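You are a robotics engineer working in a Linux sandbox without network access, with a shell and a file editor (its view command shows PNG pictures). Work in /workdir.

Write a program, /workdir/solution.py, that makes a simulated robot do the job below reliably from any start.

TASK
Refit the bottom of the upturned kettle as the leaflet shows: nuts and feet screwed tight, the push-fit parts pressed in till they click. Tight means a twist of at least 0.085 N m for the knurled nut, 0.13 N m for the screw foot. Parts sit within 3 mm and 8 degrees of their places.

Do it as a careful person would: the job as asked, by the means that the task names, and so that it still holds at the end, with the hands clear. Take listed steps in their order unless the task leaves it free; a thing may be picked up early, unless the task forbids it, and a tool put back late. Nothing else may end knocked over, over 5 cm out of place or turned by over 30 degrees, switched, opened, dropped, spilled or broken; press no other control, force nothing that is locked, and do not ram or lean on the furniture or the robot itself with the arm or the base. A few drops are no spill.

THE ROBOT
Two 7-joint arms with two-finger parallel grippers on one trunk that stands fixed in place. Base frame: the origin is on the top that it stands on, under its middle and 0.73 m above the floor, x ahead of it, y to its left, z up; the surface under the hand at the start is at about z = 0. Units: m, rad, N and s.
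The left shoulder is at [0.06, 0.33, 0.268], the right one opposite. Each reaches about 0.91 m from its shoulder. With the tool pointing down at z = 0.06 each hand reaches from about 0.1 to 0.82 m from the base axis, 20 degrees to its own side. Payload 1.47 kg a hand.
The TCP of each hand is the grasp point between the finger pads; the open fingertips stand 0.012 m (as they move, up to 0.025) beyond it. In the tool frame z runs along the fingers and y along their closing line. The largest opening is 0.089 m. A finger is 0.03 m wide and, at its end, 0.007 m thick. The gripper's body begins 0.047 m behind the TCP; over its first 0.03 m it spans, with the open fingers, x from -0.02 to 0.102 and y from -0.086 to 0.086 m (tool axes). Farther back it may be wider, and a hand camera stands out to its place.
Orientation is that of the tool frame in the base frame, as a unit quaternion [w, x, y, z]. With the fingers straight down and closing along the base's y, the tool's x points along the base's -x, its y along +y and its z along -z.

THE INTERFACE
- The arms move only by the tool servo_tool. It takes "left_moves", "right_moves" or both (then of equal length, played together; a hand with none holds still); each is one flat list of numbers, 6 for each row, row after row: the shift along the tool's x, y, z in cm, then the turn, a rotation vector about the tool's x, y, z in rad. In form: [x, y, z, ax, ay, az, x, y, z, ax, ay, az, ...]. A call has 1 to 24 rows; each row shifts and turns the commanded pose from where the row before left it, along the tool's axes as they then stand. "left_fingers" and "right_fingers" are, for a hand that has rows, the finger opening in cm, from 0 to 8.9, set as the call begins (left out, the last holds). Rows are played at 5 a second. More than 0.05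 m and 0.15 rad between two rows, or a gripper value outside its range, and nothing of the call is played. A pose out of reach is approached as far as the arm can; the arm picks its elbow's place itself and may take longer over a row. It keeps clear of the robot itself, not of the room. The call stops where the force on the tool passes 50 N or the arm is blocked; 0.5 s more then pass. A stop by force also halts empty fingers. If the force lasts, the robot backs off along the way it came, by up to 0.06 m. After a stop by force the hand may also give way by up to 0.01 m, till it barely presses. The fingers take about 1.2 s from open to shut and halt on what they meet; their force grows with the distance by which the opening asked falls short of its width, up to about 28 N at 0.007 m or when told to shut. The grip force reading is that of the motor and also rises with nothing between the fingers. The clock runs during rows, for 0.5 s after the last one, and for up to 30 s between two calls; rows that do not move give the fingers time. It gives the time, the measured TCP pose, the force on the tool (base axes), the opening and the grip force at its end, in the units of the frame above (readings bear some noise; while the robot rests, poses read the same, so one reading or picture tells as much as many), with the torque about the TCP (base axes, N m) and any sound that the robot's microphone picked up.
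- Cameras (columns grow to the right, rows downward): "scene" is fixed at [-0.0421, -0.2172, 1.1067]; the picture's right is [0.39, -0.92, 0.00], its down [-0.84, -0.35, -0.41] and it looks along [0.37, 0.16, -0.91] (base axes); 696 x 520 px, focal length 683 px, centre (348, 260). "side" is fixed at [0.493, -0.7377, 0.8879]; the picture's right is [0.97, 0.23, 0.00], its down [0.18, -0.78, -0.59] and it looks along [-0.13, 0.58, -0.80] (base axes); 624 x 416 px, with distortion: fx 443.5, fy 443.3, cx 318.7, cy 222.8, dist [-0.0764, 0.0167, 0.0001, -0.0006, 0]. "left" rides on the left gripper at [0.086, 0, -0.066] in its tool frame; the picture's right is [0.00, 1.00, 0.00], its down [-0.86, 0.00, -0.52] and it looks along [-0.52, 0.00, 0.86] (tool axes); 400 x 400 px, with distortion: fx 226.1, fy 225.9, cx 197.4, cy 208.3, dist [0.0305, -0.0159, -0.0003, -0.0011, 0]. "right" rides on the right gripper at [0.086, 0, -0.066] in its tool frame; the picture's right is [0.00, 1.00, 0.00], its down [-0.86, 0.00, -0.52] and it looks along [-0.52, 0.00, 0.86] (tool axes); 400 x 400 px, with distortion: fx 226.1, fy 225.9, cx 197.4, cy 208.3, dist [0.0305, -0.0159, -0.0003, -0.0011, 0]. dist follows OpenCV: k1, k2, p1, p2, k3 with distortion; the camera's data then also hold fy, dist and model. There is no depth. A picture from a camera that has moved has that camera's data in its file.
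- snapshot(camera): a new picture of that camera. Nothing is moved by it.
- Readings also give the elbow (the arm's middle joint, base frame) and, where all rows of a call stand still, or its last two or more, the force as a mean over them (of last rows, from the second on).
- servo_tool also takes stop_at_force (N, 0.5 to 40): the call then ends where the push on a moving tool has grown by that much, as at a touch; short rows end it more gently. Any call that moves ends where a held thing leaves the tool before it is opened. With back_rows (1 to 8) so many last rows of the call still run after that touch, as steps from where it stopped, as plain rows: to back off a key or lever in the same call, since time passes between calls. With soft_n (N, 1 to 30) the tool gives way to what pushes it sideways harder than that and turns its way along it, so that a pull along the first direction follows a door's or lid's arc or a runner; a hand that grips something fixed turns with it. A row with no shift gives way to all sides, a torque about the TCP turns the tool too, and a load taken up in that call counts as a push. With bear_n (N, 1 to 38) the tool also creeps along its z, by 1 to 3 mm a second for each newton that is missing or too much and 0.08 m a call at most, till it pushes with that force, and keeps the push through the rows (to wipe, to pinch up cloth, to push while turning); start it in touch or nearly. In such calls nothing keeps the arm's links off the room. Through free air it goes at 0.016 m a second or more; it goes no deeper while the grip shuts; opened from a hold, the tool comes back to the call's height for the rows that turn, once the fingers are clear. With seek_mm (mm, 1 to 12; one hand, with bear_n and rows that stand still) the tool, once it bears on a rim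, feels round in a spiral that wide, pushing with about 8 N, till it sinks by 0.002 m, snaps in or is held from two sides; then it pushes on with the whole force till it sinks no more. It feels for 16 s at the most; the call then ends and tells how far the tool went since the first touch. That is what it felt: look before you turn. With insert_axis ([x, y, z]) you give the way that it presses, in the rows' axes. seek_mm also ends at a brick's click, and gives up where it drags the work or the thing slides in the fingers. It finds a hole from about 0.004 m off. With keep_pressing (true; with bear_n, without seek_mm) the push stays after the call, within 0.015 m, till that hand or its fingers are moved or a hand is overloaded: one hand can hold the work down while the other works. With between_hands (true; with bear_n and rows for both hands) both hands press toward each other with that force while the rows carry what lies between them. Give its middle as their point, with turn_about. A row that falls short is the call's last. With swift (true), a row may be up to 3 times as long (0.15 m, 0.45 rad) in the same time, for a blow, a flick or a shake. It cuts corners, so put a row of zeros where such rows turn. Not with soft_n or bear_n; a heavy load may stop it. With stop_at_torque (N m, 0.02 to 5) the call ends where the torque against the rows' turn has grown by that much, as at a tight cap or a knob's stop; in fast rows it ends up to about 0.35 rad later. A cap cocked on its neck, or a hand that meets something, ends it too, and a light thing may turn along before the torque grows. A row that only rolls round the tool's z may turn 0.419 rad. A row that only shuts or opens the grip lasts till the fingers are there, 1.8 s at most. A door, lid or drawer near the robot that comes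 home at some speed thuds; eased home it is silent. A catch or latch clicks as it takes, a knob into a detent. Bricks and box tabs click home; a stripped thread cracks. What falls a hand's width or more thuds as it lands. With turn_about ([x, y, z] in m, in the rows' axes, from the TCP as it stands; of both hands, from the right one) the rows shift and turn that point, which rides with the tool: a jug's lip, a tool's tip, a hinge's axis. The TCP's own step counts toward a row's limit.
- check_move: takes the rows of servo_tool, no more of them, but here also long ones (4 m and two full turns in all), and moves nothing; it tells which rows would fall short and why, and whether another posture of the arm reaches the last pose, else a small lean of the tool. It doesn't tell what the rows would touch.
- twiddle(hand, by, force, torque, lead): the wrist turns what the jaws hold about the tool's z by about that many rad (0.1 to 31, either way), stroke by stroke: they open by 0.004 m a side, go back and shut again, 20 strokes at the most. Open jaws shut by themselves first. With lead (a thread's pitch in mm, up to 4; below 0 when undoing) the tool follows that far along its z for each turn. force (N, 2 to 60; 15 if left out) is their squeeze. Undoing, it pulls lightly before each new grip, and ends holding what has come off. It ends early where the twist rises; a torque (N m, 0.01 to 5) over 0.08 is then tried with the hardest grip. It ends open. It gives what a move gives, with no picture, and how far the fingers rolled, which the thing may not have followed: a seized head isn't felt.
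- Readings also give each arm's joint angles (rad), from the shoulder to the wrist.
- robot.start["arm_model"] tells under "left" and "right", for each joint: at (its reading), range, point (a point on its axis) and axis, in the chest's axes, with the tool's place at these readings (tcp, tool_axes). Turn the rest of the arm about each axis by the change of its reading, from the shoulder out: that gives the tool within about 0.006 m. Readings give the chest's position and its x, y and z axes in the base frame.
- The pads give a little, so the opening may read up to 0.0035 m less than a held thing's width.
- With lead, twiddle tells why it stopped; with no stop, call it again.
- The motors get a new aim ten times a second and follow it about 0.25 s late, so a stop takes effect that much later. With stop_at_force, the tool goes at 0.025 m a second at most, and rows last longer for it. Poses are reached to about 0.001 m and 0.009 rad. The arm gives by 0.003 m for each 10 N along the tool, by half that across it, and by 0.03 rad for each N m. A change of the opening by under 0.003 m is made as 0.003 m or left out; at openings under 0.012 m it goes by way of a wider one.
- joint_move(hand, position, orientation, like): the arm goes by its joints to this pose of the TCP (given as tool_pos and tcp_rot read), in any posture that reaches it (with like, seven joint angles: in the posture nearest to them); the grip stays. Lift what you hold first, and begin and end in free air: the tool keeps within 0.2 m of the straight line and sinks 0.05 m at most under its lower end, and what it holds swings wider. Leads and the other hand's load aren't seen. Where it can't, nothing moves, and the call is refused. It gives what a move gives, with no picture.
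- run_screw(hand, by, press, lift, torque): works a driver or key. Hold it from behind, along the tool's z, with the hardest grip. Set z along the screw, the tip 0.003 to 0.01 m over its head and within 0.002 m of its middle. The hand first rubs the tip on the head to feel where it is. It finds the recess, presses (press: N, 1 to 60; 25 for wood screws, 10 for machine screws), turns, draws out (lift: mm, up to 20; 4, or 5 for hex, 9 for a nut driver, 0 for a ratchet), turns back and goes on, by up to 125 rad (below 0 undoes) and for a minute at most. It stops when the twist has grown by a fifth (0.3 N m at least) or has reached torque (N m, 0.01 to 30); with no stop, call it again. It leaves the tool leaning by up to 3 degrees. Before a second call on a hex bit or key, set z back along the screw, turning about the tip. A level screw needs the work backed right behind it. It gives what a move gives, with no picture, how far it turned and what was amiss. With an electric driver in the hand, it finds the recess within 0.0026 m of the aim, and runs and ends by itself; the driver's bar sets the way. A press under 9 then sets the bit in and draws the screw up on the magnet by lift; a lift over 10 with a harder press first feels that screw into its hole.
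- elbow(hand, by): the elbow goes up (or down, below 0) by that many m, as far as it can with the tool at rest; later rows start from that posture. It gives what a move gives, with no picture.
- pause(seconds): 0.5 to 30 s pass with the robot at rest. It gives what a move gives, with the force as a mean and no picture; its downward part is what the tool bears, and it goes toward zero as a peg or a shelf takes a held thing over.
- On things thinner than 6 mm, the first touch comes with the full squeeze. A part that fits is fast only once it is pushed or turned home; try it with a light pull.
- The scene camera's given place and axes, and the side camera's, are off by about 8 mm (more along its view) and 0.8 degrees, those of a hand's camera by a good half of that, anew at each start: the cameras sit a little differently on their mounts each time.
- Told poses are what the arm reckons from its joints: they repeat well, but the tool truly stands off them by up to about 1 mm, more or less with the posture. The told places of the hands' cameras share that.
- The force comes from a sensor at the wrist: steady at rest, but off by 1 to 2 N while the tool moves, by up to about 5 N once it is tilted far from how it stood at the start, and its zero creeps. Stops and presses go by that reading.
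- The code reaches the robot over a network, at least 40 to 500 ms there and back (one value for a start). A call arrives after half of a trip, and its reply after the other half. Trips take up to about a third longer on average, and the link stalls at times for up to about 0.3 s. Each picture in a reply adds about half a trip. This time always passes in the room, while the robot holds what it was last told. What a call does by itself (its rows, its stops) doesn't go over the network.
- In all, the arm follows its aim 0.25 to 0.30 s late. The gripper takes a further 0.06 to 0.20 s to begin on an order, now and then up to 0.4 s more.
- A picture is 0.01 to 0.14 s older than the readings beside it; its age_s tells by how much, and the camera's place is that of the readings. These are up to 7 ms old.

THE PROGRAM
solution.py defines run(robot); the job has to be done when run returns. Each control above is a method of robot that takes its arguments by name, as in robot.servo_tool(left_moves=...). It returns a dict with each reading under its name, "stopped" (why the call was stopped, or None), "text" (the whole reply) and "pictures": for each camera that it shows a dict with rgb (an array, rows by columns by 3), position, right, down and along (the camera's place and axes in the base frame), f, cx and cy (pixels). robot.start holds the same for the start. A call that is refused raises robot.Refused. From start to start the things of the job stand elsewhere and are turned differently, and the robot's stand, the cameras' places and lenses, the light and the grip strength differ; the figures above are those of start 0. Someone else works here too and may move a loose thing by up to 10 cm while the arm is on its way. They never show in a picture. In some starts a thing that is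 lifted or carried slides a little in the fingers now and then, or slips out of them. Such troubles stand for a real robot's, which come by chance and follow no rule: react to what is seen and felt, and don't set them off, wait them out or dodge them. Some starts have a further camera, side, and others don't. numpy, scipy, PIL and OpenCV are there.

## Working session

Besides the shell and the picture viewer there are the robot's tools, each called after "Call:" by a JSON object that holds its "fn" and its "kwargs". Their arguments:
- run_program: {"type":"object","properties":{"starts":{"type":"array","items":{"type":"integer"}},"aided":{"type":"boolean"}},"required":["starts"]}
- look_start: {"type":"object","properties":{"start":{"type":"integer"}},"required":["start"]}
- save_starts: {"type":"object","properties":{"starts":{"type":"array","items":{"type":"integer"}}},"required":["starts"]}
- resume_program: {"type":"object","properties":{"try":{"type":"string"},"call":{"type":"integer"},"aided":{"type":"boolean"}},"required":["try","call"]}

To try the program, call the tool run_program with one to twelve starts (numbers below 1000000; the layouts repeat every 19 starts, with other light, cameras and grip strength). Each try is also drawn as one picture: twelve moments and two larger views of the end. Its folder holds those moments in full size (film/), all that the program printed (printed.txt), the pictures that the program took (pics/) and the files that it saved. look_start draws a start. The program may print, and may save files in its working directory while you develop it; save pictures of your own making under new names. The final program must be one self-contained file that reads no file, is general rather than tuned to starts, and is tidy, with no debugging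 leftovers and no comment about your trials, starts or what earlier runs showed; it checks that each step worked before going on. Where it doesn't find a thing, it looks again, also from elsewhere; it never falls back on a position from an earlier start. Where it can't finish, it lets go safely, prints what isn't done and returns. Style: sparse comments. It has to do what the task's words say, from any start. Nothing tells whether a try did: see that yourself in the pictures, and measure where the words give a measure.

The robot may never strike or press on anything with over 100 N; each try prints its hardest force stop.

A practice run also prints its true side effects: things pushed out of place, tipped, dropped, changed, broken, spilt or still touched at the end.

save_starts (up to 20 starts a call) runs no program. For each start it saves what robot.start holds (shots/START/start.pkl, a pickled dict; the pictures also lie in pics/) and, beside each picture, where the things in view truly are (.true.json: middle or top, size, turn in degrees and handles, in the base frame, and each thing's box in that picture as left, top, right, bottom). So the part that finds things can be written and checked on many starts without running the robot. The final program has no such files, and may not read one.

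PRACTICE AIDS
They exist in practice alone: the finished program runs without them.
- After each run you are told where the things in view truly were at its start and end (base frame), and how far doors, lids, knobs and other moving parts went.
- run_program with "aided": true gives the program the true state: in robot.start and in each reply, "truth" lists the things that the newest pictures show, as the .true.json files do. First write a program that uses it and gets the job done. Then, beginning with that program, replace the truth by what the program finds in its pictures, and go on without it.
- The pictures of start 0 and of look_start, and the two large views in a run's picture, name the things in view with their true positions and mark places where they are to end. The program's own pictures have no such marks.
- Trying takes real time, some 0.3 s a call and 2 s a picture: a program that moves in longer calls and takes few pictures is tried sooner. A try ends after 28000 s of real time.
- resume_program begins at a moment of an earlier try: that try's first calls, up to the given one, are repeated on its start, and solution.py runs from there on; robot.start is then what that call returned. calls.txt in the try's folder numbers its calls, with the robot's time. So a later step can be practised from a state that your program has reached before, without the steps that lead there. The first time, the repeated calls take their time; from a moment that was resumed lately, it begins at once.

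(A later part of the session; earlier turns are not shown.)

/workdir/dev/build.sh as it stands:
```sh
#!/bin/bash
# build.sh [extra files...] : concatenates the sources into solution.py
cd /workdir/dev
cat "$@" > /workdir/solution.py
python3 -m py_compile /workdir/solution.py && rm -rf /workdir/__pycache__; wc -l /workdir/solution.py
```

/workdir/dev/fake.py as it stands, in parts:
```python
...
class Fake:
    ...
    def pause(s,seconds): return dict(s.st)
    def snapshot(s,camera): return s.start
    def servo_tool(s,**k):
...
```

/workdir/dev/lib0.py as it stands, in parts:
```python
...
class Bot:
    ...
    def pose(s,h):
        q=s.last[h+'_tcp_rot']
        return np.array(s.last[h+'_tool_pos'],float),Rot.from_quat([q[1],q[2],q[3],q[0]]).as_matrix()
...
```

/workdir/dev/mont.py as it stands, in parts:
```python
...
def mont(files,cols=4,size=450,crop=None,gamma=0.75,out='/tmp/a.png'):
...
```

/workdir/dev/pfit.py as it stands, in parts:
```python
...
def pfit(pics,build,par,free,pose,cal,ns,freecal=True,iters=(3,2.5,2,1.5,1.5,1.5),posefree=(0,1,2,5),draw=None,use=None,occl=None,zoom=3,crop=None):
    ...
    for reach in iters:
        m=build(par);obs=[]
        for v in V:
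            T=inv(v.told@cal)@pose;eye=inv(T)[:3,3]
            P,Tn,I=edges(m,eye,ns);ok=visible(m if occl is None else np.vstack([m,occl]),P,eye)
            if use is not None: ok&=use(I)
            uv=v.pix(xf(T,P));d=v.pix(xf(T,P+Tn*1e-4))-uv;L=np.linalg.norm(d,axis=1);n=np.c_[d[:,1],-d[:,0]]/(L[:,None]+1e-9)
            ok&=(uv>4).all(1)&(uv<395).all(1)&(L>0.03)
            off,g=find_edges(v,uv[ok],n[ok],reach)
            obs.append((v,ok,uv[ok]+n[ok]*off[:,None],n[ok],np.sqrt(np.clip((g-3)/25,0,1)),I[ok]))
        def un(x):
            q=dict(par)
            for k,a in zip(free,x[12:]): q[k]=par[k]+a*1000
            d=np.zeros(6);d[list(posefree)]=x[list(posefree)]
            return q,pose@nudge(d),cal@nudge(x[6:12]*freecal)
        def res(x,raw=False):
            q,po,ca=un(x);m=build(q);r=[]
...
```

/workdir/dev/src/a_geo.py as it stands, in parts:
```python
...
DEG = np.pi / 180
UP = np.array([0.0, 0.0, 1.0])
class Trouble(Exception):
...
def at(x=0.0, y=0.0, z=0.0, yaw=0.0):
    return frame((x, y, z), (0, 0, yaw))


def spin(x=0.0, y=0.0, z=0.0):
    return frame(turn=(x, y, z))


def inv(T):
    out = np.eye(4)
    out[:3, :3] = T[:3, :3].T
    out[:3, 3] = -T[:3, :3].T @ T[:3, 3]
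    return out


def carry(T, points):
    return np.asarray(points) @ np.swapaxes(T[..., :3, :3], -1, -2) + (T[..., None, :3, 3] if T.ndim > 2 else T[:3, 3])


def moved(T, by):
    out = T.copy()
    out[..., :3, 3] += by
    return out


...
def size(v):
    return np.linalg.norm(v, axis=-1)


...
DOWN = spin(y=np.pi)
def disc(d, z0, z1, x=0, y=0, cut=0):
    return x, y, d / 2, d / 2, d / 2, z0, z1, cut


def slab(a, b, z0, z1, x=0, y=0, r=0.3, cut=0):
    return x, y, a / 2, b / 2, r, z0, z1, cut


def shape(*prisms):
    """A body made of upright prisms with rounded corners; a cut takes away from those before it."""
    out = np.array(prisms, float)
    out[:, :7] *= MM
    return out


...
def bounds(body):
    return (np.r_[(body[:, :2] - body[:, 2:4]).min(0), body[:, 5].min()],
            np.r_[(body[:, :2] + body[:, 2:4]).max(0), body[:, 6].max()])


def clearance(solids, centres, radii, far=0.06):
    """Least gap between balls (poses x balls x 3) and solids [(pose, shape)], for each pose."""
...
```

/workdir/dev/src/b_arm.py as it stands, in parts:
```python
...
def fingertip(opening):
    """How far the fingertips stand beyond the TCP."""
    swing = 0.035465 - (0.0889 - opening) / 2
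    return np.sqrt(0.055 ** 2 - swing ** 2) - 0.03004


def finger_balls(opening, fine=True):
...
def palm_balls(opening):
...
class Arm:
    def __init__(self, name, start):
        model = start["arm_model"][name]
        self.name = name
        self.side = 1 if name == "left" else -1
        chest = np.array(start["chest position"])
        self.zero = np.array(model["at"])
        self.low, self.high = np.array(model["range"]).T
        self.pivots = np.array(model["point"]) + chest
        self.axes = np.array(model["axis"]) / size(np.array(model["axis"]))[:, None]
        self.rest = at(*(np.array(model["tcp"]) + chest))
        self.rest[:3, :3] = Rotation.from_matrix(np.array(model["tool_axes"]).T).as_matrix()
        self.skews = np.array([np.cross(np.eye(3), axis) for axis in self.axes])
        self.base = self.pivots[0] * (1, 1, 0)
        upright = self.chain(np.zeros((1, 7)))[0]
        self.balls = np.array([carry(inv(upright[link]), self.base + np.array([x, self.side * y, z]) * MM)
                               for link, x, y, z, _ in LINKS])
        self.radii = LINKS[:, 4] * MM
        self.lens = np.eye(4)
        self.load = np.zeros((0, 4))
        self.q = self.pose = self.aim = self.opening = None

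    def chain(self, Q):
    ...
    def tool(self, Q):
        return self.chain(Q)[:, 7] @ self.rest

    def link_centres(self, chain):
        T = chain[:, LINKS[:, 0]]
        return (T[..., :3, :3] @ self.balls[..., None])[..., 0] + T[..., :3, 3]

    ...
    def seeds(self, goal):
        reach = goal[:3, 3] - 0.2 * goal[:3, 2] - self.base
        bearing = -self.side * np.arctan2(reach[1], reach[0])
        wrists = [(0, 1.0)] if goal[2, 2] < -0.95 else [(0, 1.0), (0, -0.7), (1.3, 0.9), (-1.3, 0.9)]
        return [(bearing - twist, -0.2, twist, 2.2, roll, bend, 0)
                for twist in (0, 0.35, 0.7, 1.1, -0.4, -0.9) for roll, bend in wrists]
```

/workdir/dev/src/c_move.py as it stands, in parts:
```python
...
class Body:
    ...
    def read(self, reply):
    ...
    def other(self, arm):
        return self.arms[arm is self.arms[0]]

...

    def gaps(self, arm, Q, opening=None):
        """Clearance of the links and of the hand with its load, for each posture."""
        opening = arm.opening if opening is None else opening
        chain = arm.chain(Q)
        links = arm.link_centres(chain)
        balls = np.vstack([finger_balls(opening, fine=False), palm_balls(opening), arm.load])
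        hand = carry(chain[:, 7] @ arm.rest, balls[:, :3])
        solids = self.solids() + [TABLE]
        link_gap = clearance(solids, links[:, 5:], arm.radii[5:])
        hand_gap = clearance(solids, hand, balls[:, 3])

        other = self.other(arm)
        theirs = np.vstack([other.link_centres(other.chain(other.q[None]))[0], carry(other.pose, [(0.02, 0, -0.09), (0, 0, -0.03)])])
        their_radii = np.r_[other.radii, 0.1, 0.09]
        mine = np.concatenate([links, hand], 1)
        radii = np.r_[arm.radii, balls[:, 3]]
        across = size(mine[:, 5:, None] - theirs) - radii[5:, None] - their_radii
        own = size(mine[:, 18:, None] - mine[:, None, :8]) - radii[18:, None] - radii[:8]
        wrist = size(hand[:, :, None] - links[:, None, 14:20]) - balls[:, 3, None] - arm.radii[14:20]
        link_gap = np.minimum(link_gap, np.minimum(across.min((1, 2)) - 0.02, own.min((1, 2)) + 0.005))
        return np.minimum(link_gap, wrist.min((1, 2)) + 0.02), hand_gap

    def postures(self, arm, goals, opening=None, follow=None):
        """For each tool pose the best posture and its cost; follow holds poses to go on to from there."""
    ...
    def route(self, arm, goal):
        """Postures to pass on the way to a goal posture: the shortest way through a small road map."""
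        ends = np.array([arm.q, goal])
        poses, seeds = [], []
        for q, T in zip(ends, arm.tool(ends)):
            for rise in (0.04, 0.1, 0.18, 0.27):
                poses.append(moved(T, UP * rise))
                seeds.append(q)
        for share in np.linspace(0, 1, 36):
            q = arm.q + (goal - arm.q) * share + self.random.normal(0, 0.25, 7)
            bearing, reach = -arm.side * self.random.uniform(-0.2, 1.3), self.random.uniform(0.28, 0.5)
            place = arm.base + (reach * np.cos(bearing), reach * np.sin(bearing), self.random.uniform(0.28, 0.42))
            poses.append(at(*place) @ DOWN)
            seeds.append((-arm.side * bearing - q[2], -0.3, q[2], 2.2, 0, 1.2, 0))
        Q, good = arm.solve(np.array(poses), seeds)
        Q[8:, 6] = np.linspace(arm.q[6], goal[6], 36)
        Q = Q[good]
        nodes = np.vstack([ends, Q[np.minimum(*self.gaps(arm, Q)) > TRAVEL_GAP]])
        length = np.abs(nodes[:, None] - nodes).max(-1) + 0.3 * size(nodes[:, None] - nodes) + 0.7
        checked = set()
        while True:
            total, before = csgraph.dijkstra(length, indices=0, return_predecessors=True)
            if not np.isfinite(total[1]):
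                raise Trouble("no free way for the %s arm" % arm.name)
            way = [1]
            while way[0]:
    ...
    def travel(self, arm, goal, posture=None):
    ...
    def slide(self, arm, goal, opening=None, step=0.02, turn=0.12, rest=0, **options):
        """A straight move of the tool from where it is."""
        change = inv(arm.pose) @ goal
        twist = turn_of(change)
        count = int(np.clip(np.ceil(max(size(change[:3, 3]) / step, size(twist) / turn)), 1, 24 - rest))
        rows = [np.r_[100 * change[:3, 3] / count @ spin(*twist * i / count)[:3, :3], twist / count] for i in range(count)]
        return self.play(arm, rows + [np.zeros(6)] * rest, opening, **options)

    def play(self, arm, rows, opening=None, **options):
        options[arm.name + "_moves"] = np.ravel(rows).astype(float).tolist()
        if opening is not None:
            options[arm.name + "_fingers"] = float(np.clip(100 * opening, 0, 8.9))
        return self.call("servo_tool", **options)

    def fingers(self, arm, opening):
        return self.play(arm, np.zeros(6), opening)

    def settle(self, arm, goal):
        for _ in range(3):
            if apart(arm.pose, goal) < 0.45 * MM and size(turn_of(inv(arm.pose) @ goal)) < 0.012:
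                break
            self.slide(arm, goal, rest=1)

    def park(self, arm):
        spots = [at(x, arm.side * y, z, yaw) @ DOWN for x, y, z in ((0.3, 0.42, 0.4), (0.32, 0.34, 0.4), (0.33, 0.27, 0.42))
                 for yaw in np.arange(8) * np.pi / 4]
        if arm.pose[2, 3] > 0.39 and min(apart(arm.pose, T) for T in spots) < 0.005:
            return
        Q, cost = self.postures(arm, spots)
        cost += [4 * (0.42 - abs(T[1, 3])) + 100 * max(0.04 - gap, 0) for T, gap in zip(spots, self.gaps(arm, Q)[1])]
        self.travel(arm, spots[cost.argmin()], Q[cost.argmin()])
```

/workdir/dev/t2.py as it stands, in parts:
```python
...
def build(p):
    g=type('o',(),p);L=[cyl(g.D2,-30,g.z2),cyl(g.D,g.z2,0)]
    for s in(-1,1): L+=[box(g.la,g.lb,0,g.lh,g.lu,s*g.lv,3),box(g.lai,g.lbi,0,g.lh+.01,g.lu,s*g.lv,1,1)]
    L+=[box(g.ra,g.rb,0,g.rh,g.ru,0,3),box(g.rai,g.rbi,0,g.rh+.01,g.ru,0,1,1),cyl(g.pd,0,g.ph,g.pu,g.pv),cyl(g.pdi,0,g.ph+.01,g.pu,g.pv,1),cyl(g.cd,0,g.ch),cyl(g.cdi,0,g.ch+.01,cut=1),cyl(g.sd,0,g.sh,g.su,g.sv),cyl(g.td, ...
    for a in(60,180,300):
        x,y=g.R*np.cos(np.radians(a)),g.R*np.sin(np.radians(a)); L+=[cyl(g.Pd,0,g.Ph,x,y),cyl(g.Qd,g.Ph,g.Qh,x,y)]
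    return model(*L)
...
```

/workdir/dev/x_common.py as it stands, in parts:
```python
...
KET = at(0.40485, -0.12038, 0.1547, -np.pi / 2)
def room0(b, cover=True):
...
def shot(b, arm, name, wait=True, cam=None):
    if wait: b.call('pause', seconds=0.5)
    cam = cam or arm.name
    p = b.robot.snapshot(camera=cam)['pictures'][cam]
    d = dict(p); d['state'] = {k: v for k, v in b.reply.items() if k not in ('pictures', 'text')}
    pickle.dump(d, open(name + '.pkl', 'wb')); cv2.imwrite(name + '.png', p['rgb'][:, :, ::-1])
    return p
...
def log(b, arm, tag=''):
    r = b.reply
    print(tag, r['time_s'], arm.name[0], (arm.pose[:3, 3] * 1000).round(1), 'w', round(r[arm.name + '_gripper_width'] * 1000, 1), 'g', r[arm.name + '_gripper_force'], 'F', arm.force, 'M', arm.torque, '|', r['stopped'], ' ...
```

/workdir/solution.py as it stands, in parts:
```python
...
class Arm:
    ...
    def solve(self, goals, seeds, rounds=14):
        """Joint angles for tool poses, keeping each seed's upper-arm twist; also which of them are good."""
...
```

View /tmp/a.png

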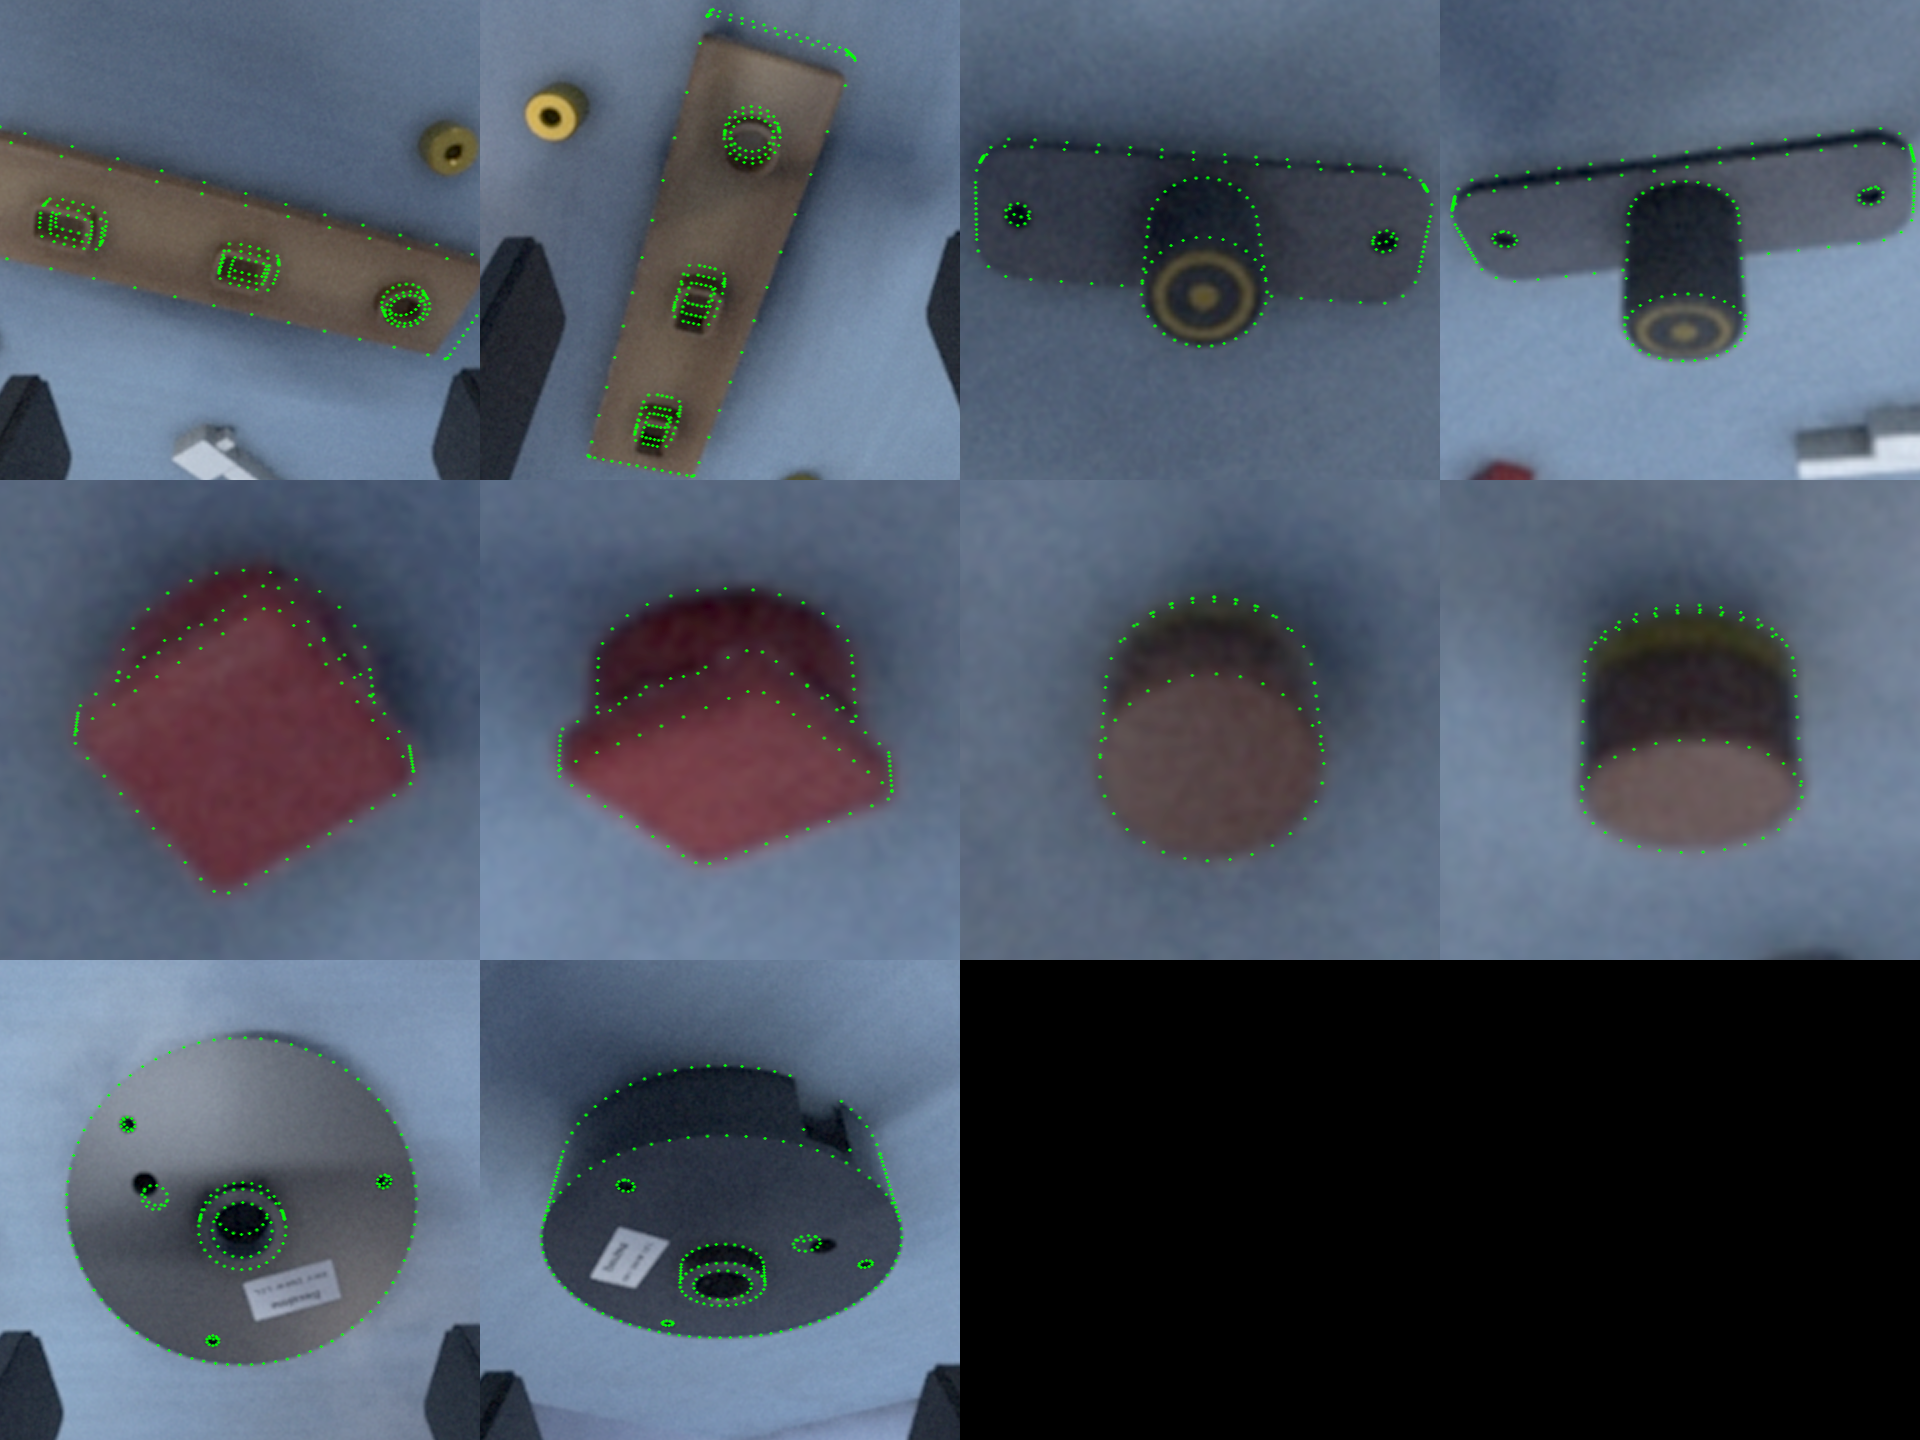

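```bash
cd /workdir/dev; sed -i 's/            off,g=find_edges(v,uv\[ok\],n\[ok\],reach)/            if not ok.any(): continue\n            off,g=find_edges(v,uv[ok],n[ok],reach)/' pfit.py; python3 t10.py | grep -v "^rms.*{}" | cut -c1-260 | tail -16
```

```text
== vent
pose [ 0.2845  -0.06794  0.     ] [0. 0. 0.] cal [-0.32 -6.21  3.97] [0.27 0.11 0.81]
rms 0.15250297851937916 {'D': 15.79, 'H': 13.28, 'd': 7.02, 'h': 4.52}
pose [ 0.2846  -0.06841  0.     ] [0. 0. 0.] cal [-0.32 -6.21  3.97] [0.27 0.11 0.81]
== foot
pose [ 0.2567  -0.12107  0.     ] [0. 0. 0.] cal [-0.32 -6.21  3.97] [0.27 0.11 0.81]
rms 0.24381379245612783 {'D': 18.27, 'H': 14.81, 'd': 16.62, 'h': 11.66}
pose [ 0.25665 -0.12084  0.     ] [0. 0. 0.] cal [-0.32 -6.21  3.97] [0.27 0.11 0.81]
== pipe
pose [0.40026 0.03569 0.     ] [0. 0. 0.] cal [ 2.96  0.74 -1.01] [-0.18 -0.29 -0.19]
rms 0.18052557057394947 {'D': 12.05, 'H': 25.7, 'd': 7.34}
pose [0.40036 0.0357  0.     ] [0. 0. 0.] cal [ 2.96  0.74 -1.01] [-0.18 -0.29 -0.19]
== seal
pose [ 0.14277 -0.48233  0.     ] [0. 0. 0.] cal [-0.32 -6.21  3.97] [0.27 0.11 0.81]
rms 0.02020979747710951 {'D': 30.65, 'H': 10.47, 'd': 22.18}
pose [ 0.14242 -0.48271  0.     ] [0. 0. 0.] cal [-0.32 -6.21  3.97] [0.27 0.11 0.81]
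```

View /tmp/a.png

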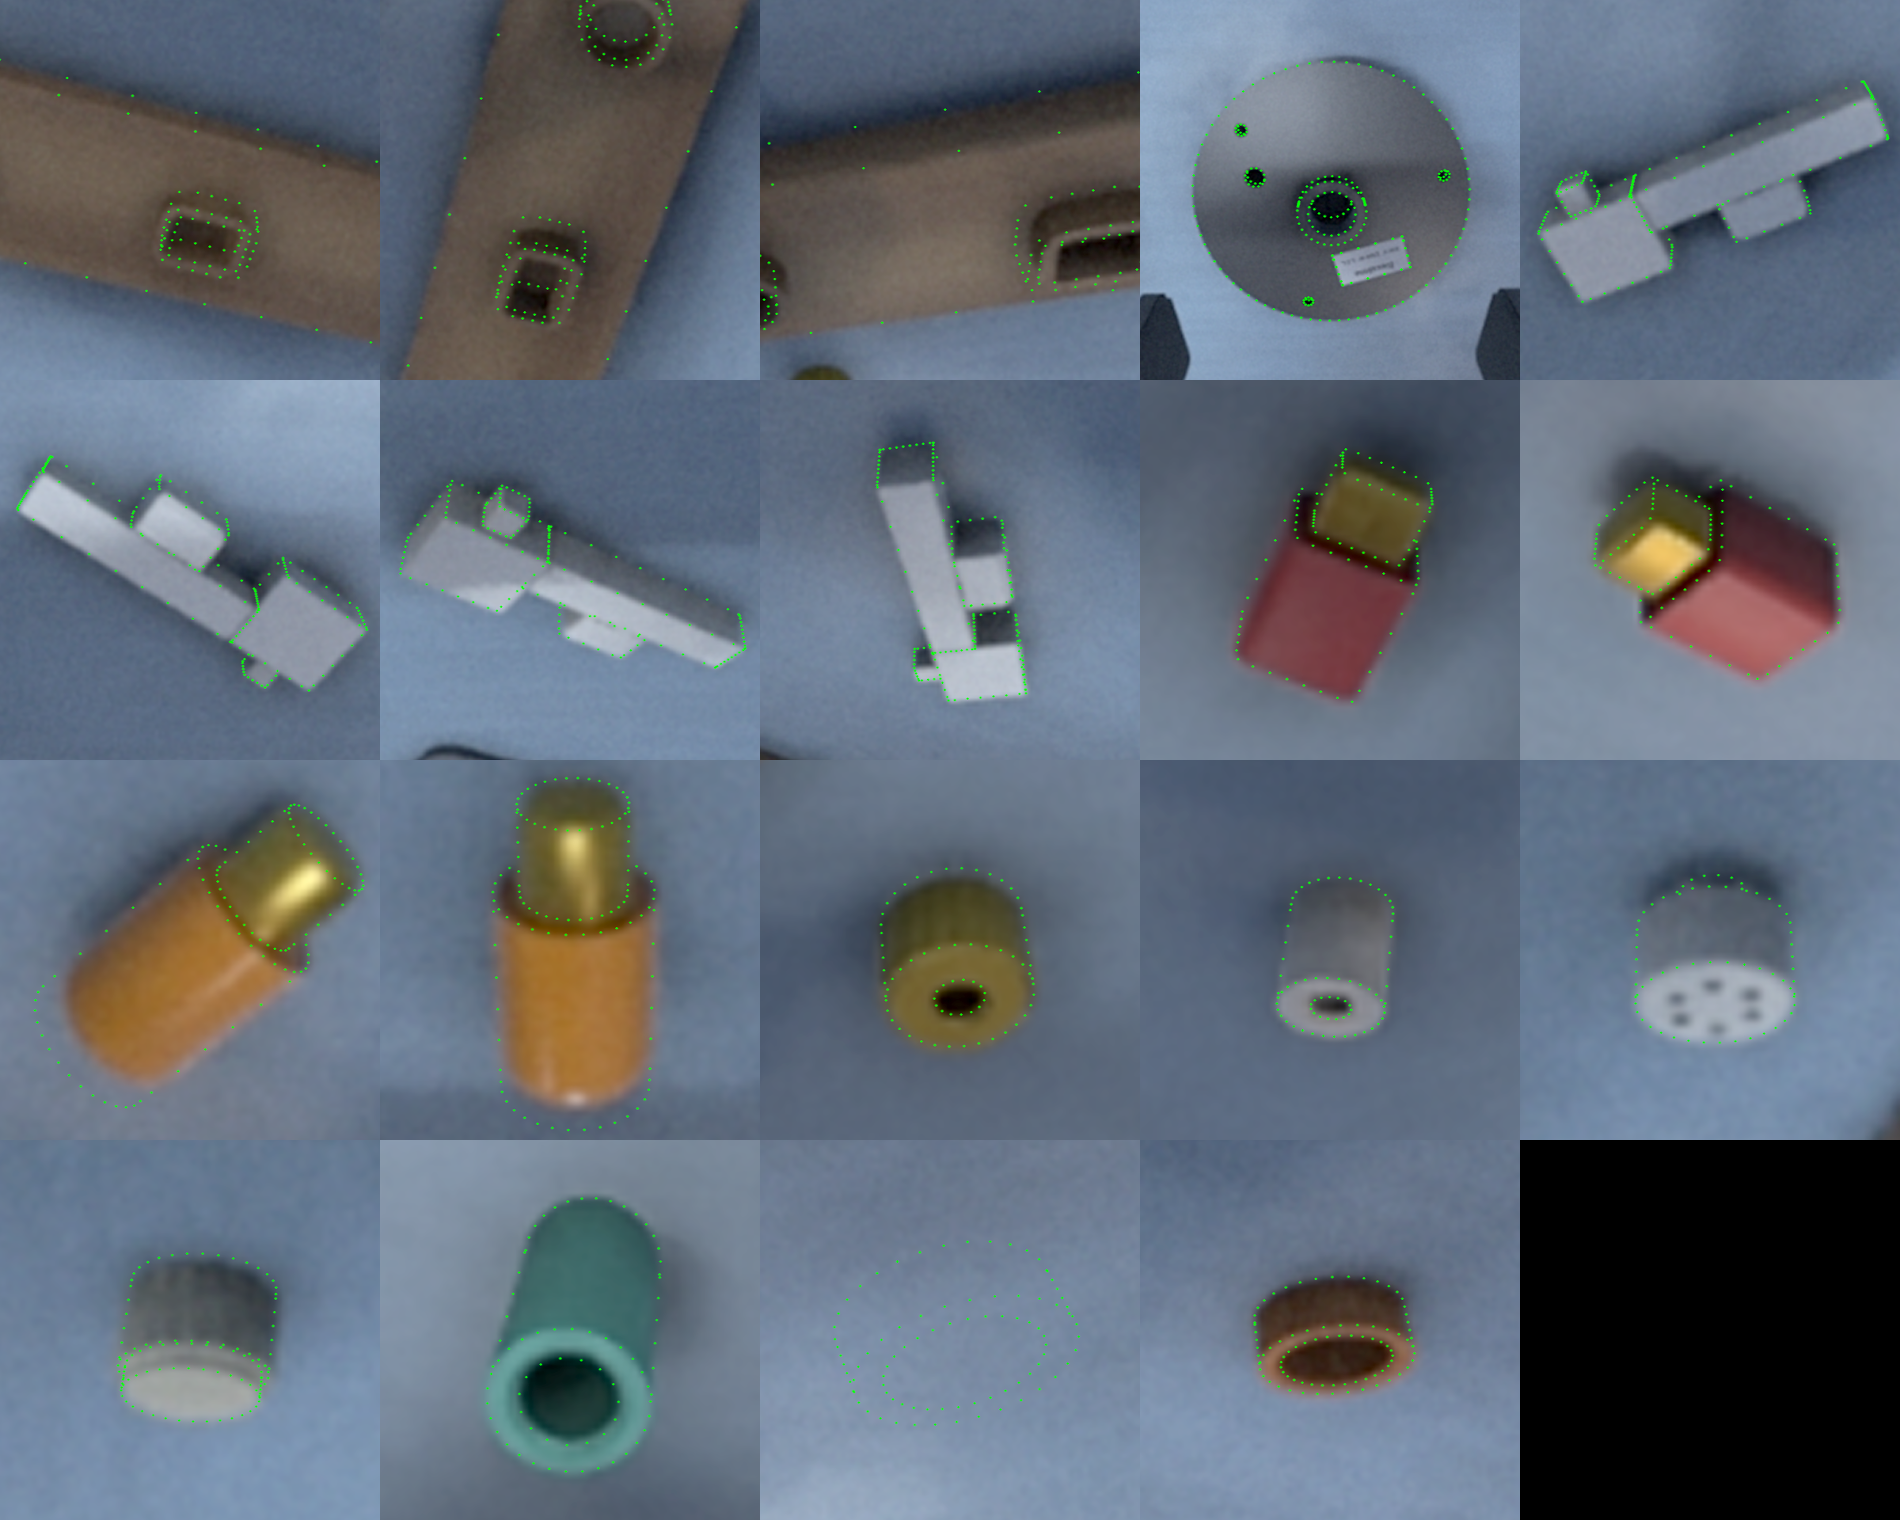

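```bash
cd /workdir
cd dev; cat > src/d_parts.py <<'E'


# ---------------------------------------------------------------- the things of the job

def ring_of_posts(d, z0, z1, cut=0):
    return [disc(d, z0, z1, 61 * np.cos(a), 61 * np.sin(a), cut) for a in np.radians([60, 180, 300])]


KETTLE_TOP = 0.1547

# The kettle's frame lies in the middle of its plate, x towards the handle.
KETTLE = shape(
    disc(143.5, -12, -1.7), disc(132, -1.7, 0),
    slab(15.4, 11.6, 0, 5, -30, 15, 3), slab(11, 7, 0, 5.1, -30, 15, 1, cut=1),
    slab(15.4, 11.6, 0, 5, -30, -15, 3), slab(11, 7, 0, 5.1, -30, -15, 1, cut=1),
    slab(21.2, 15.6, 0, 6, 56, 0, 3), slab(17.5, 11.2, 0, 6.1, 56, 0, 1, cut=1),
    disc(13.5, 0, 6, 31, 21), disc(9.2, 0, 6.1, 31, 21, cut=1), disc(21.8, 0, 2.8), disc(18.5, 0, 2.9, cut=1),
    disc(5.2, 0, 12.7, 31, -21), disc(4, 0, 21.3, 0, 35), disc(4, 0, 21.3, 0, -35),
    *ring_of_posts(10, 0, 31.5), *ring_of_posts(4.8, 31.5, 43.2))
HEATER = shape(*[disc(8, 0, 6.5, 48 * np.cos(a), 48 * np.sin(a)) for a in np.radians(np.arange(22, 340, 7))])
KETTLE_BULK = shape(disc(144, -155, -12), slab(48, 24, -140, 0, x=88),
                    slab(208, 172, -155, -143, x=17), slab(45, 70, -155, -75, x=95))
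HOLDER = shape(slab(160, 40, 0, 9.5, r=1),
               slab(17.4, 13.4, 9.5, 16, -53, 0, 3), slab(13, 9, 9.5, 16.1, -53, 0, 1, cut=1),
               slab(17.4, 13.4, 9.5, 16, 2, 0, 3), slab(13, 9, 9.5, 16.1, 2, 0, 1, cut=1),
               disc(15.2, 9.5, 16, 57), disc(11, 9.5, 16.1, 57, cut=1))
LINK = shape(slab(10, 6, 0, 8, r=1), slab(14, 12, 8, 23, r=1))
BODIES = {
    "ceramic spacer": shape(disc(12, 0, 14), disc(4.6, -1, 15, cut=1)),
    "thermal cut-out": shape(disc(17, 0, 3), disc(17.6, 3, 13)),
    "blue link": LINK, "red link": LINK,
    "steam pipe": shape(disc(12, 0, 26), disc(7, -1, 27, cut=1)),
    "pilot light": shape(disc(8, 0, 8), disc(12, 8, 22)),
    "kettle control": shape(slab(28, 86, 0, 3.7, r=7.3), disc(21, 3.7, 29), disc(4.6, -1, 4, 0, 35, cut=1), disc(4.6, -1, 4, 0, -35, cut=1)),
    "knurled nut": shape(disc(14, 0, 10.6), disc(4.7, -1, 12, cut=1)),
    "coupler seal": shape(disc(31, 0, 10.7), disc(22, -1, 12, cut=1)),
    "switch arm": shape(slab(51, 10, 10, 19, -10.5), slab(21, 10, 0, 19, 25.5), slab(16, 9, 0, 10, -8), slab(6, 6, 19, 25, 26)),
    "bottom cover": shape(disc(146.6, 0, 35), disc(35.6, 35, 44), disc(24, 20, 45, cut=1), disc(10, 30, 36, 33, -28, cut=1), *ring_of_posts(5.6, 30, 36, cut=1)),
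    "screw foot": shape(disc(18.6, 0, 12), disc(16.8, 12, 14.6)),
    "switch paddle": shape(disc(20, 0, 8), slab(19.6, 19.6, 8, 11.7, r=1.5)),
    "vent cap": shape(disc(9, 0, 5), disc(16, 5, 13.5)),
}
E
cat > x_phys.py <<'E'

WHERE = {'ceramic spacer': [at(.23, .23), at(.296, -.007)], 'thermal cut-out': [at(.3413, .0335)], 'steam pipe': [at(.4003, .0357)],
         'kettle control': [at(.5048, .1357, 0, -36 * DEG)], 'knurled nut': [at(.2293, .1729), at(.601, -.087)], 'coupler seal': [at(.18, -.408)],
         'bottom cover': [at(.4338, -.3885, 0, 106.4 * DEG)], 'screw foot': [at(.2567, -.1209), at(.442, .061), at(.546, -.153)],
         'switch paddle': [at(.1396, .1338, 0, 155.5 * DEG)], 'vent cap': [at(.2846, -.0683)]}
HOLD = at(.2794, .1232, 0, 87.9 * DEG)
def hand(w):
    return np.vstack([finger_balls(w), palm_balls(w) + (0, 0, 0, .004)])
class X(Body):
    def __init__(s, robot):
        super().__init__(robot); room0(s, cover=False); s.things = {}; s.n = 0
        s.fine = [(KET, KETTLE), (KET, HEATER), (KET, KETTLE_BULK), (HOLD, HOLDER)]
    def solids(s): return s.room + list(s.things.values())
    def close(s, skip): return [o for o in s.room if o is not s.ket[0]] + s.fine + [v for k, v in s.things.items() if k != skip]
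    def truth(s, name, near):
        t = [t for t in s.robot.snapshot(camera='scene').get('truth', []) if t['name'] == name]
        return min(t, key=lambda t: size(np.array(t['centre'][:2]) - near[:2, 3])) if t else None
    def choose(s, arms, goals, w, skip, rise, back=None):
        out = []
        B = hand(w); G = np.array(goals)
        gap = np.min([clearance(s.close(skip), carry(moved(G, UP * rise * k), B[:, :3]), B[:, 3]) for k in (0, .25, .5, 1)], 0)
        H = moved(G, UP * rise)
        for arm in arms:
            Q, cost = s.postures(arm, H, w, [G])
            cost = cost + 400 * np.maximum(0.006 - gap, 0) + np.where(gap < 0, np.inf, 0) + np.where(s.gaps(arm, Q, w)[1] < .008, np.inf, 0)
            j = cost.argmin(); out.append((cost[j], arm, G[j], H[j], Q[j], gap[j]))
        c, arm, G, H, Q, gap = min(out, key=lambda o: o[0]); print('choose', arm.name, round(c, 2), 'gap', round(gap * 1000, 1))
        if not np.isfinite(c): raise Trouble('no grasp')
        return arm, G, H, Q
    def pick(s, key, width, tipz, yaws, arms=None):
        name = key[0]; P = s.things[key][0]; w = width + 0.012
        for k in range(3):
            arm, G, H, Q = s.choose(arms or s.arms, [P @ at(z=tipz + fingertip(width), yaw=y) @ DOWN for y in yaws], w, key, 0.045)
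            s.park(s.other(arm)); s.fingers(arm, w); s.travel(arm, H, Q); s.n += 1
            shot(s, arm, f'p{s.n}_look'); t = s.truth(name, P)
            if t is None or size(np.array(t['centre'][:2]) - P[:2, 3]) < .003 or name == 'vent cap' or size(np.array(t['centre'][:2]) - P[:2, 3]) > .11: break
            print('MOVED', t); P = at(*t['centre'][:2], P[2, 3], t['yaw'] * DEG); s.things[key] = (P, s.things[key][1])
        s.slide(arm, moved(G, UP * .006)); s.slide(arm, G, rest=1); s.settle(arm, G); log(s, arm, 'at'); print(' err', ((arm.pose - G)[:3, 3] * 1000).round(2))
        s.fingers(arm, 0); log(s, arm, 'grip'); grip = inv(arm.pose) @ P
        shot(s, arm, f'p{s.n}_grip'); s.slide(arm, H); log(s, arm, 'lift'); shot(s, arm, f'p{s.n}_lift')
        body = s.things.pop(key)[1]; lo, hi = bounds(body); arm.load = np.r_[carry(grip, (lo + hi) / 2), size(hi - lo) / 2][None]
        if size(hi - lo) > .06: arm.load = np.array([np.r_[carry(grip, (x, y, .012)), .016] for x in (lo[0] + .01, 0, hi[0] - .01) for y in (lo[1] + .01, 0, hi[1] - .01)])
        return arm, grip, body
    def bring(s, arm, grip, seat, yaws, entry, off=(0, 0, 0)):
        arm, G, H, Q = s.choose([arm], [seat @ at(yaw=y) @ inv(grip) for y in yaws], arm.opening + 0.007, None, max(entry + .012, .062 - (seat[2, 3] - KET[2, 3])))
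        s.travel(arm, H, Q); shot(s, arm, f'p{s.n}_high')
        H2 = moved(G, UP * (entry + .008) + off); s.slide(arm, H2, rest=1); s.settle(arm, H2); log(s, arm, 'hover'); shot(s, arm, f'p{s.n}_hover')
        return moved(G, off), H
    def h(s, arm, G, tag):
        log(s, arm, f'{tag} d={((arm.pose - G)[:3, 3] * 1000).round(1)}')
    def leave(s, arm, H, key, seat, body):
        s.fingers(arm, arm.opening + .008); s.slide(arm, H); arm.load = np.zeros((0, 4)); s.things[key] = (seat, body); shot(s, arm, f'p{s.n}_done')
        print('TRUE', s.truth(key[0], seat), 'seat', seat[:3, 3].round(4))
    def stock(s):
        for name, L in WHERE.items():
            for i, P in enumerate(L): s.things[name, i] = (P, BODIES[name])
        s.things['switch arm', 0] = (at(.394, .155, .005, -126 * DEG) @ spin(x=np.pi / 2) @ at(z=-.0125), BODIES['switch arm'])
        s.things['red link', 0] = (at(.4587, .261, .006, 5 * DEG) @ spin(x=np.pi / 2) @ at(z=-.0115), LINK)
        s.things['blue link', 0] = (at(.329, .298, .006, 57 * DEG) @ spin(x=np.pi / 2) @ at(z=-.0115), LINK)
        s.things['pilot light', 0] = (at(.111, -.1032, .006, 267 * DEG) @ spin(x=np.pi / 2) @ at(z=-.012), BODIES['pilot light'])
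ROUND = np.arange(24) * 15 * DEG
Z6 = np.zeros(6)
E
cat > x2.py <<'E'

def run(robot):
    b = X(robot); b.stock()
    for key, width, tipz, seat, entry, off in [
            (('ceramic spacer', 1), .012, .0075, at(0, -.035), .0213, (0, 0, 0)),
            (('ceramic spacer', 0), .012, .0075, at(0, .035), .0213, (.002, 0, 0)),
            (('thermal cut-out', 0), .0176, .005, at(), .0028, (0, 0, 0)),
            (('steam pipe', 0), .012, .012, at(.031, -.021), .0127, (0, .0015, 0))]:
        print('=====', key)
        arm, grip, body = b.pick(key, width, tipz, ROUND)
        seat = KET @ seat
        G, H = b.bring(arm, grip, seat, ROUND, entry, np.array(off))
        r = b.slide(arm, moved(G, -UP * .003), step=.004, stop_at_force=4); b.h(arm, G, 'down'); print(r['text'])
        if arm.pose[2, 3] - G[2, 3] > entry - .0012:
            r = b.play(arm, [Z6], bear_n=10, seek_mm=4); b.h(arm, G, 'seek'); print(r['text'])
        for f in (8, 16, 25, 35):
            r = b.play(arm, [Z6] * 5, bear_n=f); b.h(arm, G, f'bear{f}')
        print(r['text'])
        b.leave(arm, H, key, seat, body)
E
cat > b.sh <<'E'
#!/bin/bash
cd /workdir/dev; ./build.sh src/a_geo.py src/b_arm.py src/c_move.py src/d_parts.py x_common.py x_phys.py "$@"
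E
chmod +x b.sh; ./b.sh x2.py; sed -i "s/    def snapshot(s,camera): return s.start/    def snapshot(s,camera): return s.start\n    def twiddle(s,**k): return dict(s.st)/" fake.py; python3 fake.py | grep -E "choose|====|Trouble|Error|moves"
```

```text
577 /workdir/solution.py
===== ('ceramic spacer', 1)
choose right 0.16 gap 9.2
choose right 2.01 gap 1.2
===== ('ceramic spacer', 0)
choose left inf gap 12.6Traceback (most recent call last):
  File "/workdir/dev/fake.py", line 25, in <module>
    S={};exec(open('/workdir/solution.py').read(),S);f=Fake(S,0);t=time.time();S['run'](f);print(f.n,'moves',time.time()-t)
                                                                               ~~~~~~~~^^^
  File "<string>", line 568, in run
  File "<string>", line 529, in pick
  File "<string>", line 524, in choose
Trouble: no grasp
```

```bash
cd /workdir/dev; python3 - <<'E'
import re
s=open('src/c_move.py').read()
s=s.replace('''    def gaps(self, arm, Q, opening=None):
        """Clearance of the links and of the hand with its load, for each posture."""''','''    def gaps(self, arm, Q, opening=None, now=False):
        """Clearance of the links and of the hand with its load; the other arm is as now, or parked."""''')
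s=s.replace('''        theirs = np.vstack([other.link_centres(other.chain(other.q[None]))[0], carry(other.pose, [(0.02, 0, -0.09), (0, 0, -0.03)])])
''','''        chain = other.chain(np.array([other.q if now or other.parking is None else other.parking]))
        theirs = np.vstack([other.link_centres(chain)[0], carry(chain[0, 7] @ other.rest, [(0.02, 0, -0.09), (0, 0, -0.03)])])
''')
s=s.replace("np.minimum(*self.gaps(arm, Q))","np.minimum(*self.gaps(arm, Q, now=True))")
s=s[:s.index("    def park(self, arm):")]+'''    def plan_parking(self):
        for arm in self.arms:
            spots = [at(x, arm.side * y, z, yaw) @ DOWN for x, y, z in ((0.3, 0.44, 0.42), (0.32, 0.35, 0.42), (0.33, 0.28, 0.44))
                     for yaw in np.arange(8) * np.pi / 4]
            Q, cost = self.postures(arm, spots)
            cost += 100 * np.maximum(0.04 - self.gaps(arm, Q)[1], 0) + 0.3 * np.abs(Q[:, 6]) - [4 * abs(T[1, 3]) for T in spots]
            arm.parking = Q[cost.argmin()]

    def park(self, arm):
        if np.abs(arm.q - arm.parking).max() > 0.2:
            self.travel(arm, arm.tool(arm.parking[None])[0], arm.parking)
'''
s=s.replace('''            for rise in (0.04, 0.1, 0.18, 0.27):
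                poses.append(moved(T, UP * rise))
                seeds.append(q)
''','''            aside = self.random.normal(0, 0.02, (4, 3))
            for step in [UP * rise for rise in (0.04, 0.1, 0.18, 0.27)] + [*(aside + UP * 0.06), -0.04 * T[:3, 2], -0.1 * T[:3, 2]]:
                poses.append(moved(T, step))
                seeds.append(q)
''').replace("Q[8:, 6]","Q[-36:, 6]")
open('src/c_move.py','w').write(s)
s=open('src/b_arm.py').read().replace("self.q = self.pose = self.aim = self.opening = None","self.q = self.pose = self.opening = self.force = self.torque = self.parking = None")
open('src/b_arm.py','w').write(s)
s=open('x_phys.py').read().replace("s.things = {}; s.n = 0","s.things = {}; s.n = 0; s.plan_parking()")
open('x_phys.py','w').write(s)
E
./b.sh x2.py; python3 fake.py | grep -E "choose|====|Trouble|Error|moves"
```

```text
582 /workdir/solution.py
===== ('ceramic spacer', 1)
choose left 0.14 gap 13.6
choose left 2.04 gap 1.2
===== ('ceramic spacer', 0)
choose left inf gap 12.6Traceback (most recent call last):
  File "/workdir/dev/fake.py", line 25, in <module>
    S={};exec(open('/workdir/solution.py').read(),S);f=Fake(S,0);t=time.time();S['run'](f);print(f.n,'moves',time.time()-t)
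                                                                               ~~~~~~~~^^^
  File "<string>", line 573, in run
  File "<string>", line 534, in pick
  File "<string>", line 529, in choose
Trouble: no grasp
```

```bash
cd /workdir/dev; sed -i 's/((0.3, 0.44, 0.42), (0.32, 0.35, 0.42), (0.33, 0.28, 0.44))/((0.32, 0.42, 0.56), (0.34, 0.35, 0.56), (0.34, 0.28, 0.56))/' src/c_move.py; ./b.sh x2.py; python3 fake.py | grep -E "choose|====|Trouble|Error|moves"; cat > /tmp/d.py <<'E'
import sys;sys.path.insert(0,'/workdir/dev')
from fake import *
exec(open('/workdir/solution.py').read())
b=X(Fake(globals(),0));L,R=b.arms
print(L.parking.round(2),L.tool(L.parking[None])[0,:3,3],R.parking.round(2),R.tool(R.parking[None])[0,:3,3])
for arm in b.arms:
  for z in(.03,.08):
    T=at(.23,.23,z,1.)@DOWN;S=arm.seeds(T);Q,ok=arm.solve(np.array([T]*len(S)),S);print(Q.round(2),ok,b.gaps(arm,Q,.02))
E
python3 /tmp/d.py
```

```text
582 /workdir/solution.py
===== ('ceramic spacer', 1)
choose left 0.14 gap 13.6
choose left 2.04 gap 1.2
===== ('ceramic spacer', 0)
choose left inf gap 12.6
[-0.67 -0.37  0.35  1.35  0.15  2.13 -0.26] [0.33998394 0.3499836  0.56      ] [ 0.38 -0.41 -0.4   1.36 -0.18  2.15 -0.1 ] [ 0.31999334 -0.42000832  0.56      ]
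[[ 0.53 -0.53  0.    3.16  0.    0.47 -1.61]
 [ 0.35 -0.54  0.35  3.16  0.38  0.49 -1.82]
 [ 0.14 -0.59  0.7   3.16  0.72  0.57 -2.03]
 [-0.14 -0.77  1.1   3.12  1.08  0.78 -2.26]
 [ 0.74 -0.54 -0.4   3.16 -0.43  0.5  -1.37]
 [ 1.07 -0.65 -0.9   3.15 -0.9   0.65 -1.07]] [False False False False False False] (array([ 0.02089776,  0.02376013, -0.00089614, -0.02256527, -0.01845616,
       -0.07800447]), array([ 0.0031043 ,  0.00137057,  0.00381764,  0.00204936, -0.00038401,
        0.00204937]))
[[ 0.53 -0.84  0.    3.16  0.    0.82 -1.61]
 [ 0.31 -0.86  0.35  3.15  0.35  0.86 -1.84]
 [ 0.06 -0.96  0.7   3.12  0.69  0.98 -2.07]
 [-0.29 -1.33  1.1   3.06  1.08  1.37 -2.36]
 [ 0.79 -0.87 -0.4   3.14 -0.4   0.87 -1.35]
 [ 1.17 -1.08 -0.9   3.1  -0.88  1.11 -1.01]] [False False False  True False  True] (array([-0.01893343,  0.02777174,  0.01010727, -0.02059896, -0.07571092,
       -0.15152059]), array([0.04276969, 0.04277727, 0.04278396, 0.04279051, 0.04276031,
       0.0427479 ]))
[[ 1.28  0.64  0.    1.74 -0.    0.76 -2.87]
 [ 0.97  0.67  0.35  1.73 -0.31  0.79 -2.67]
 [ 0.69  0.79  0.7   1.71 -0.63  0.88 -2.48]
 [ 0.44  1.05  1.1   1.67 -1.04  1.11 -2.28]
 [ 1.62  0.69 -0.4   1.73  0.35  0.8  -3.09]
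 [ 2.    0.9  -0.9   1.69  0.83  0.98  2.92]] [ True  True  True  True False  True] (array([ 0.00221166,  0.00220103,  0.00218752,  0.00217148, -0.00368055,
       -0.01536058]), array([0.00204936, 0.00204937, 0.00204937, 0.00204937, 0.00204936,
       0.00204936]))
[[ 1.28  0.55  0.    1.73 -0.    0.86 -2.87]
 [ 0.98  0.58  0.35  1.72 -0.25  0.88 -2.71]
 [ 0.7   0.68  0.7   1.7  -0.52  0.95 -2.54]
 [ 0.45  0.92  1.1   1.67 -0.9   1.14 -2.34]
 [ 1.61  0.59 -0.4   1.72  0.28  0.89 -3.05]
 [ 1.99  0.78 -0.9   1.69  0.7   1.03  2.99]] [ True  True  True  True False  True] (array([ 0.00330665,  0.00329809,  0.00328687,  0.00327121,  0.00331392,
       -0.00204684]), array([0.04265291, 0.04265865, 0.04266546, 0.04267418, 0.04264726,
       0.04264146]))Traceback (most recent call last):
  File "/workdir/dev/fake.py", line 25, in <module>
    S={};exec(open('/workdir/solution.py').read(),S);f=Fake(S,0);t=time.time();S['run'](f);print(f.n,'moves',time.time()-t)
                                                                               ~~~~~~~~^^^
  File "<string>", line 573, in run
  File "<string>", line 534, in pick
  File "<string>", line 529, in choose
Trouble: no grasp
```

```bash
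cd /workdir/dev; python3 - <<'E'
s=open('src/c_move.py').read()
s=s[:s.index("    def plan_parking(self):")]+'''    def plan_parking(self):
        Q = np.array([(inward, -0.45, 0, 1.35, 0, 2.2, 0) for inward in (0, 0.15, 0.3, 0.5)])
        for arm in self.arms:
            arm.parking = Q[np.argmax(np.minimum(np.minimum(*self.gaps(arm, Q)), 0.04))]

    def park(self, arm):
        if np.abs(arm.q - arm.parking)[:6].max() > 0.2:
            q = np.r_[arm.parking[:6], np.clip(arm.q[6], -1.5, 1.5)]
            self.travel(arm, arm.tool(q[None])[0], q)
'''
s=s.replace("[(0.02, 0, -0.09), (0, 0, -0.03)]","[(0, 0, -0.09), (0, 0, -0.03)]").replace("their_radii = np.r_[other.radii, 0.1, 0.09]","their_radii = np.r_[other.radii, 0.115, 0.09]").replace("across.min((1, 2)) - 0.02","across.min((1, 2)) - 0.005")
open('src/c_move.py','w').write(s)
E
./b.sh x2.py; python3 fake.py | grep -E "choose|====|Trouble|Error|moves"
```

```text
580 /workdir/solution.py
===== ('ceramic spacer', 1)
choose left 0.14 gap 13.6
choose left 2.04 gap 1.2
===== ('ceramic spacer', 0)
choose right 0.26 gap 8.3
choose right 2.06 gap 1.2
===== ('thermal cut-out', 0)
choose right 0.16 gap 30.4
choose right 1.53 gap 2.5
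===== ('steam pipe', 0)
choose left 0.47 gap 18.5
choose left 2.14 gap 1.0
69 moves 2.3459725379943848
```

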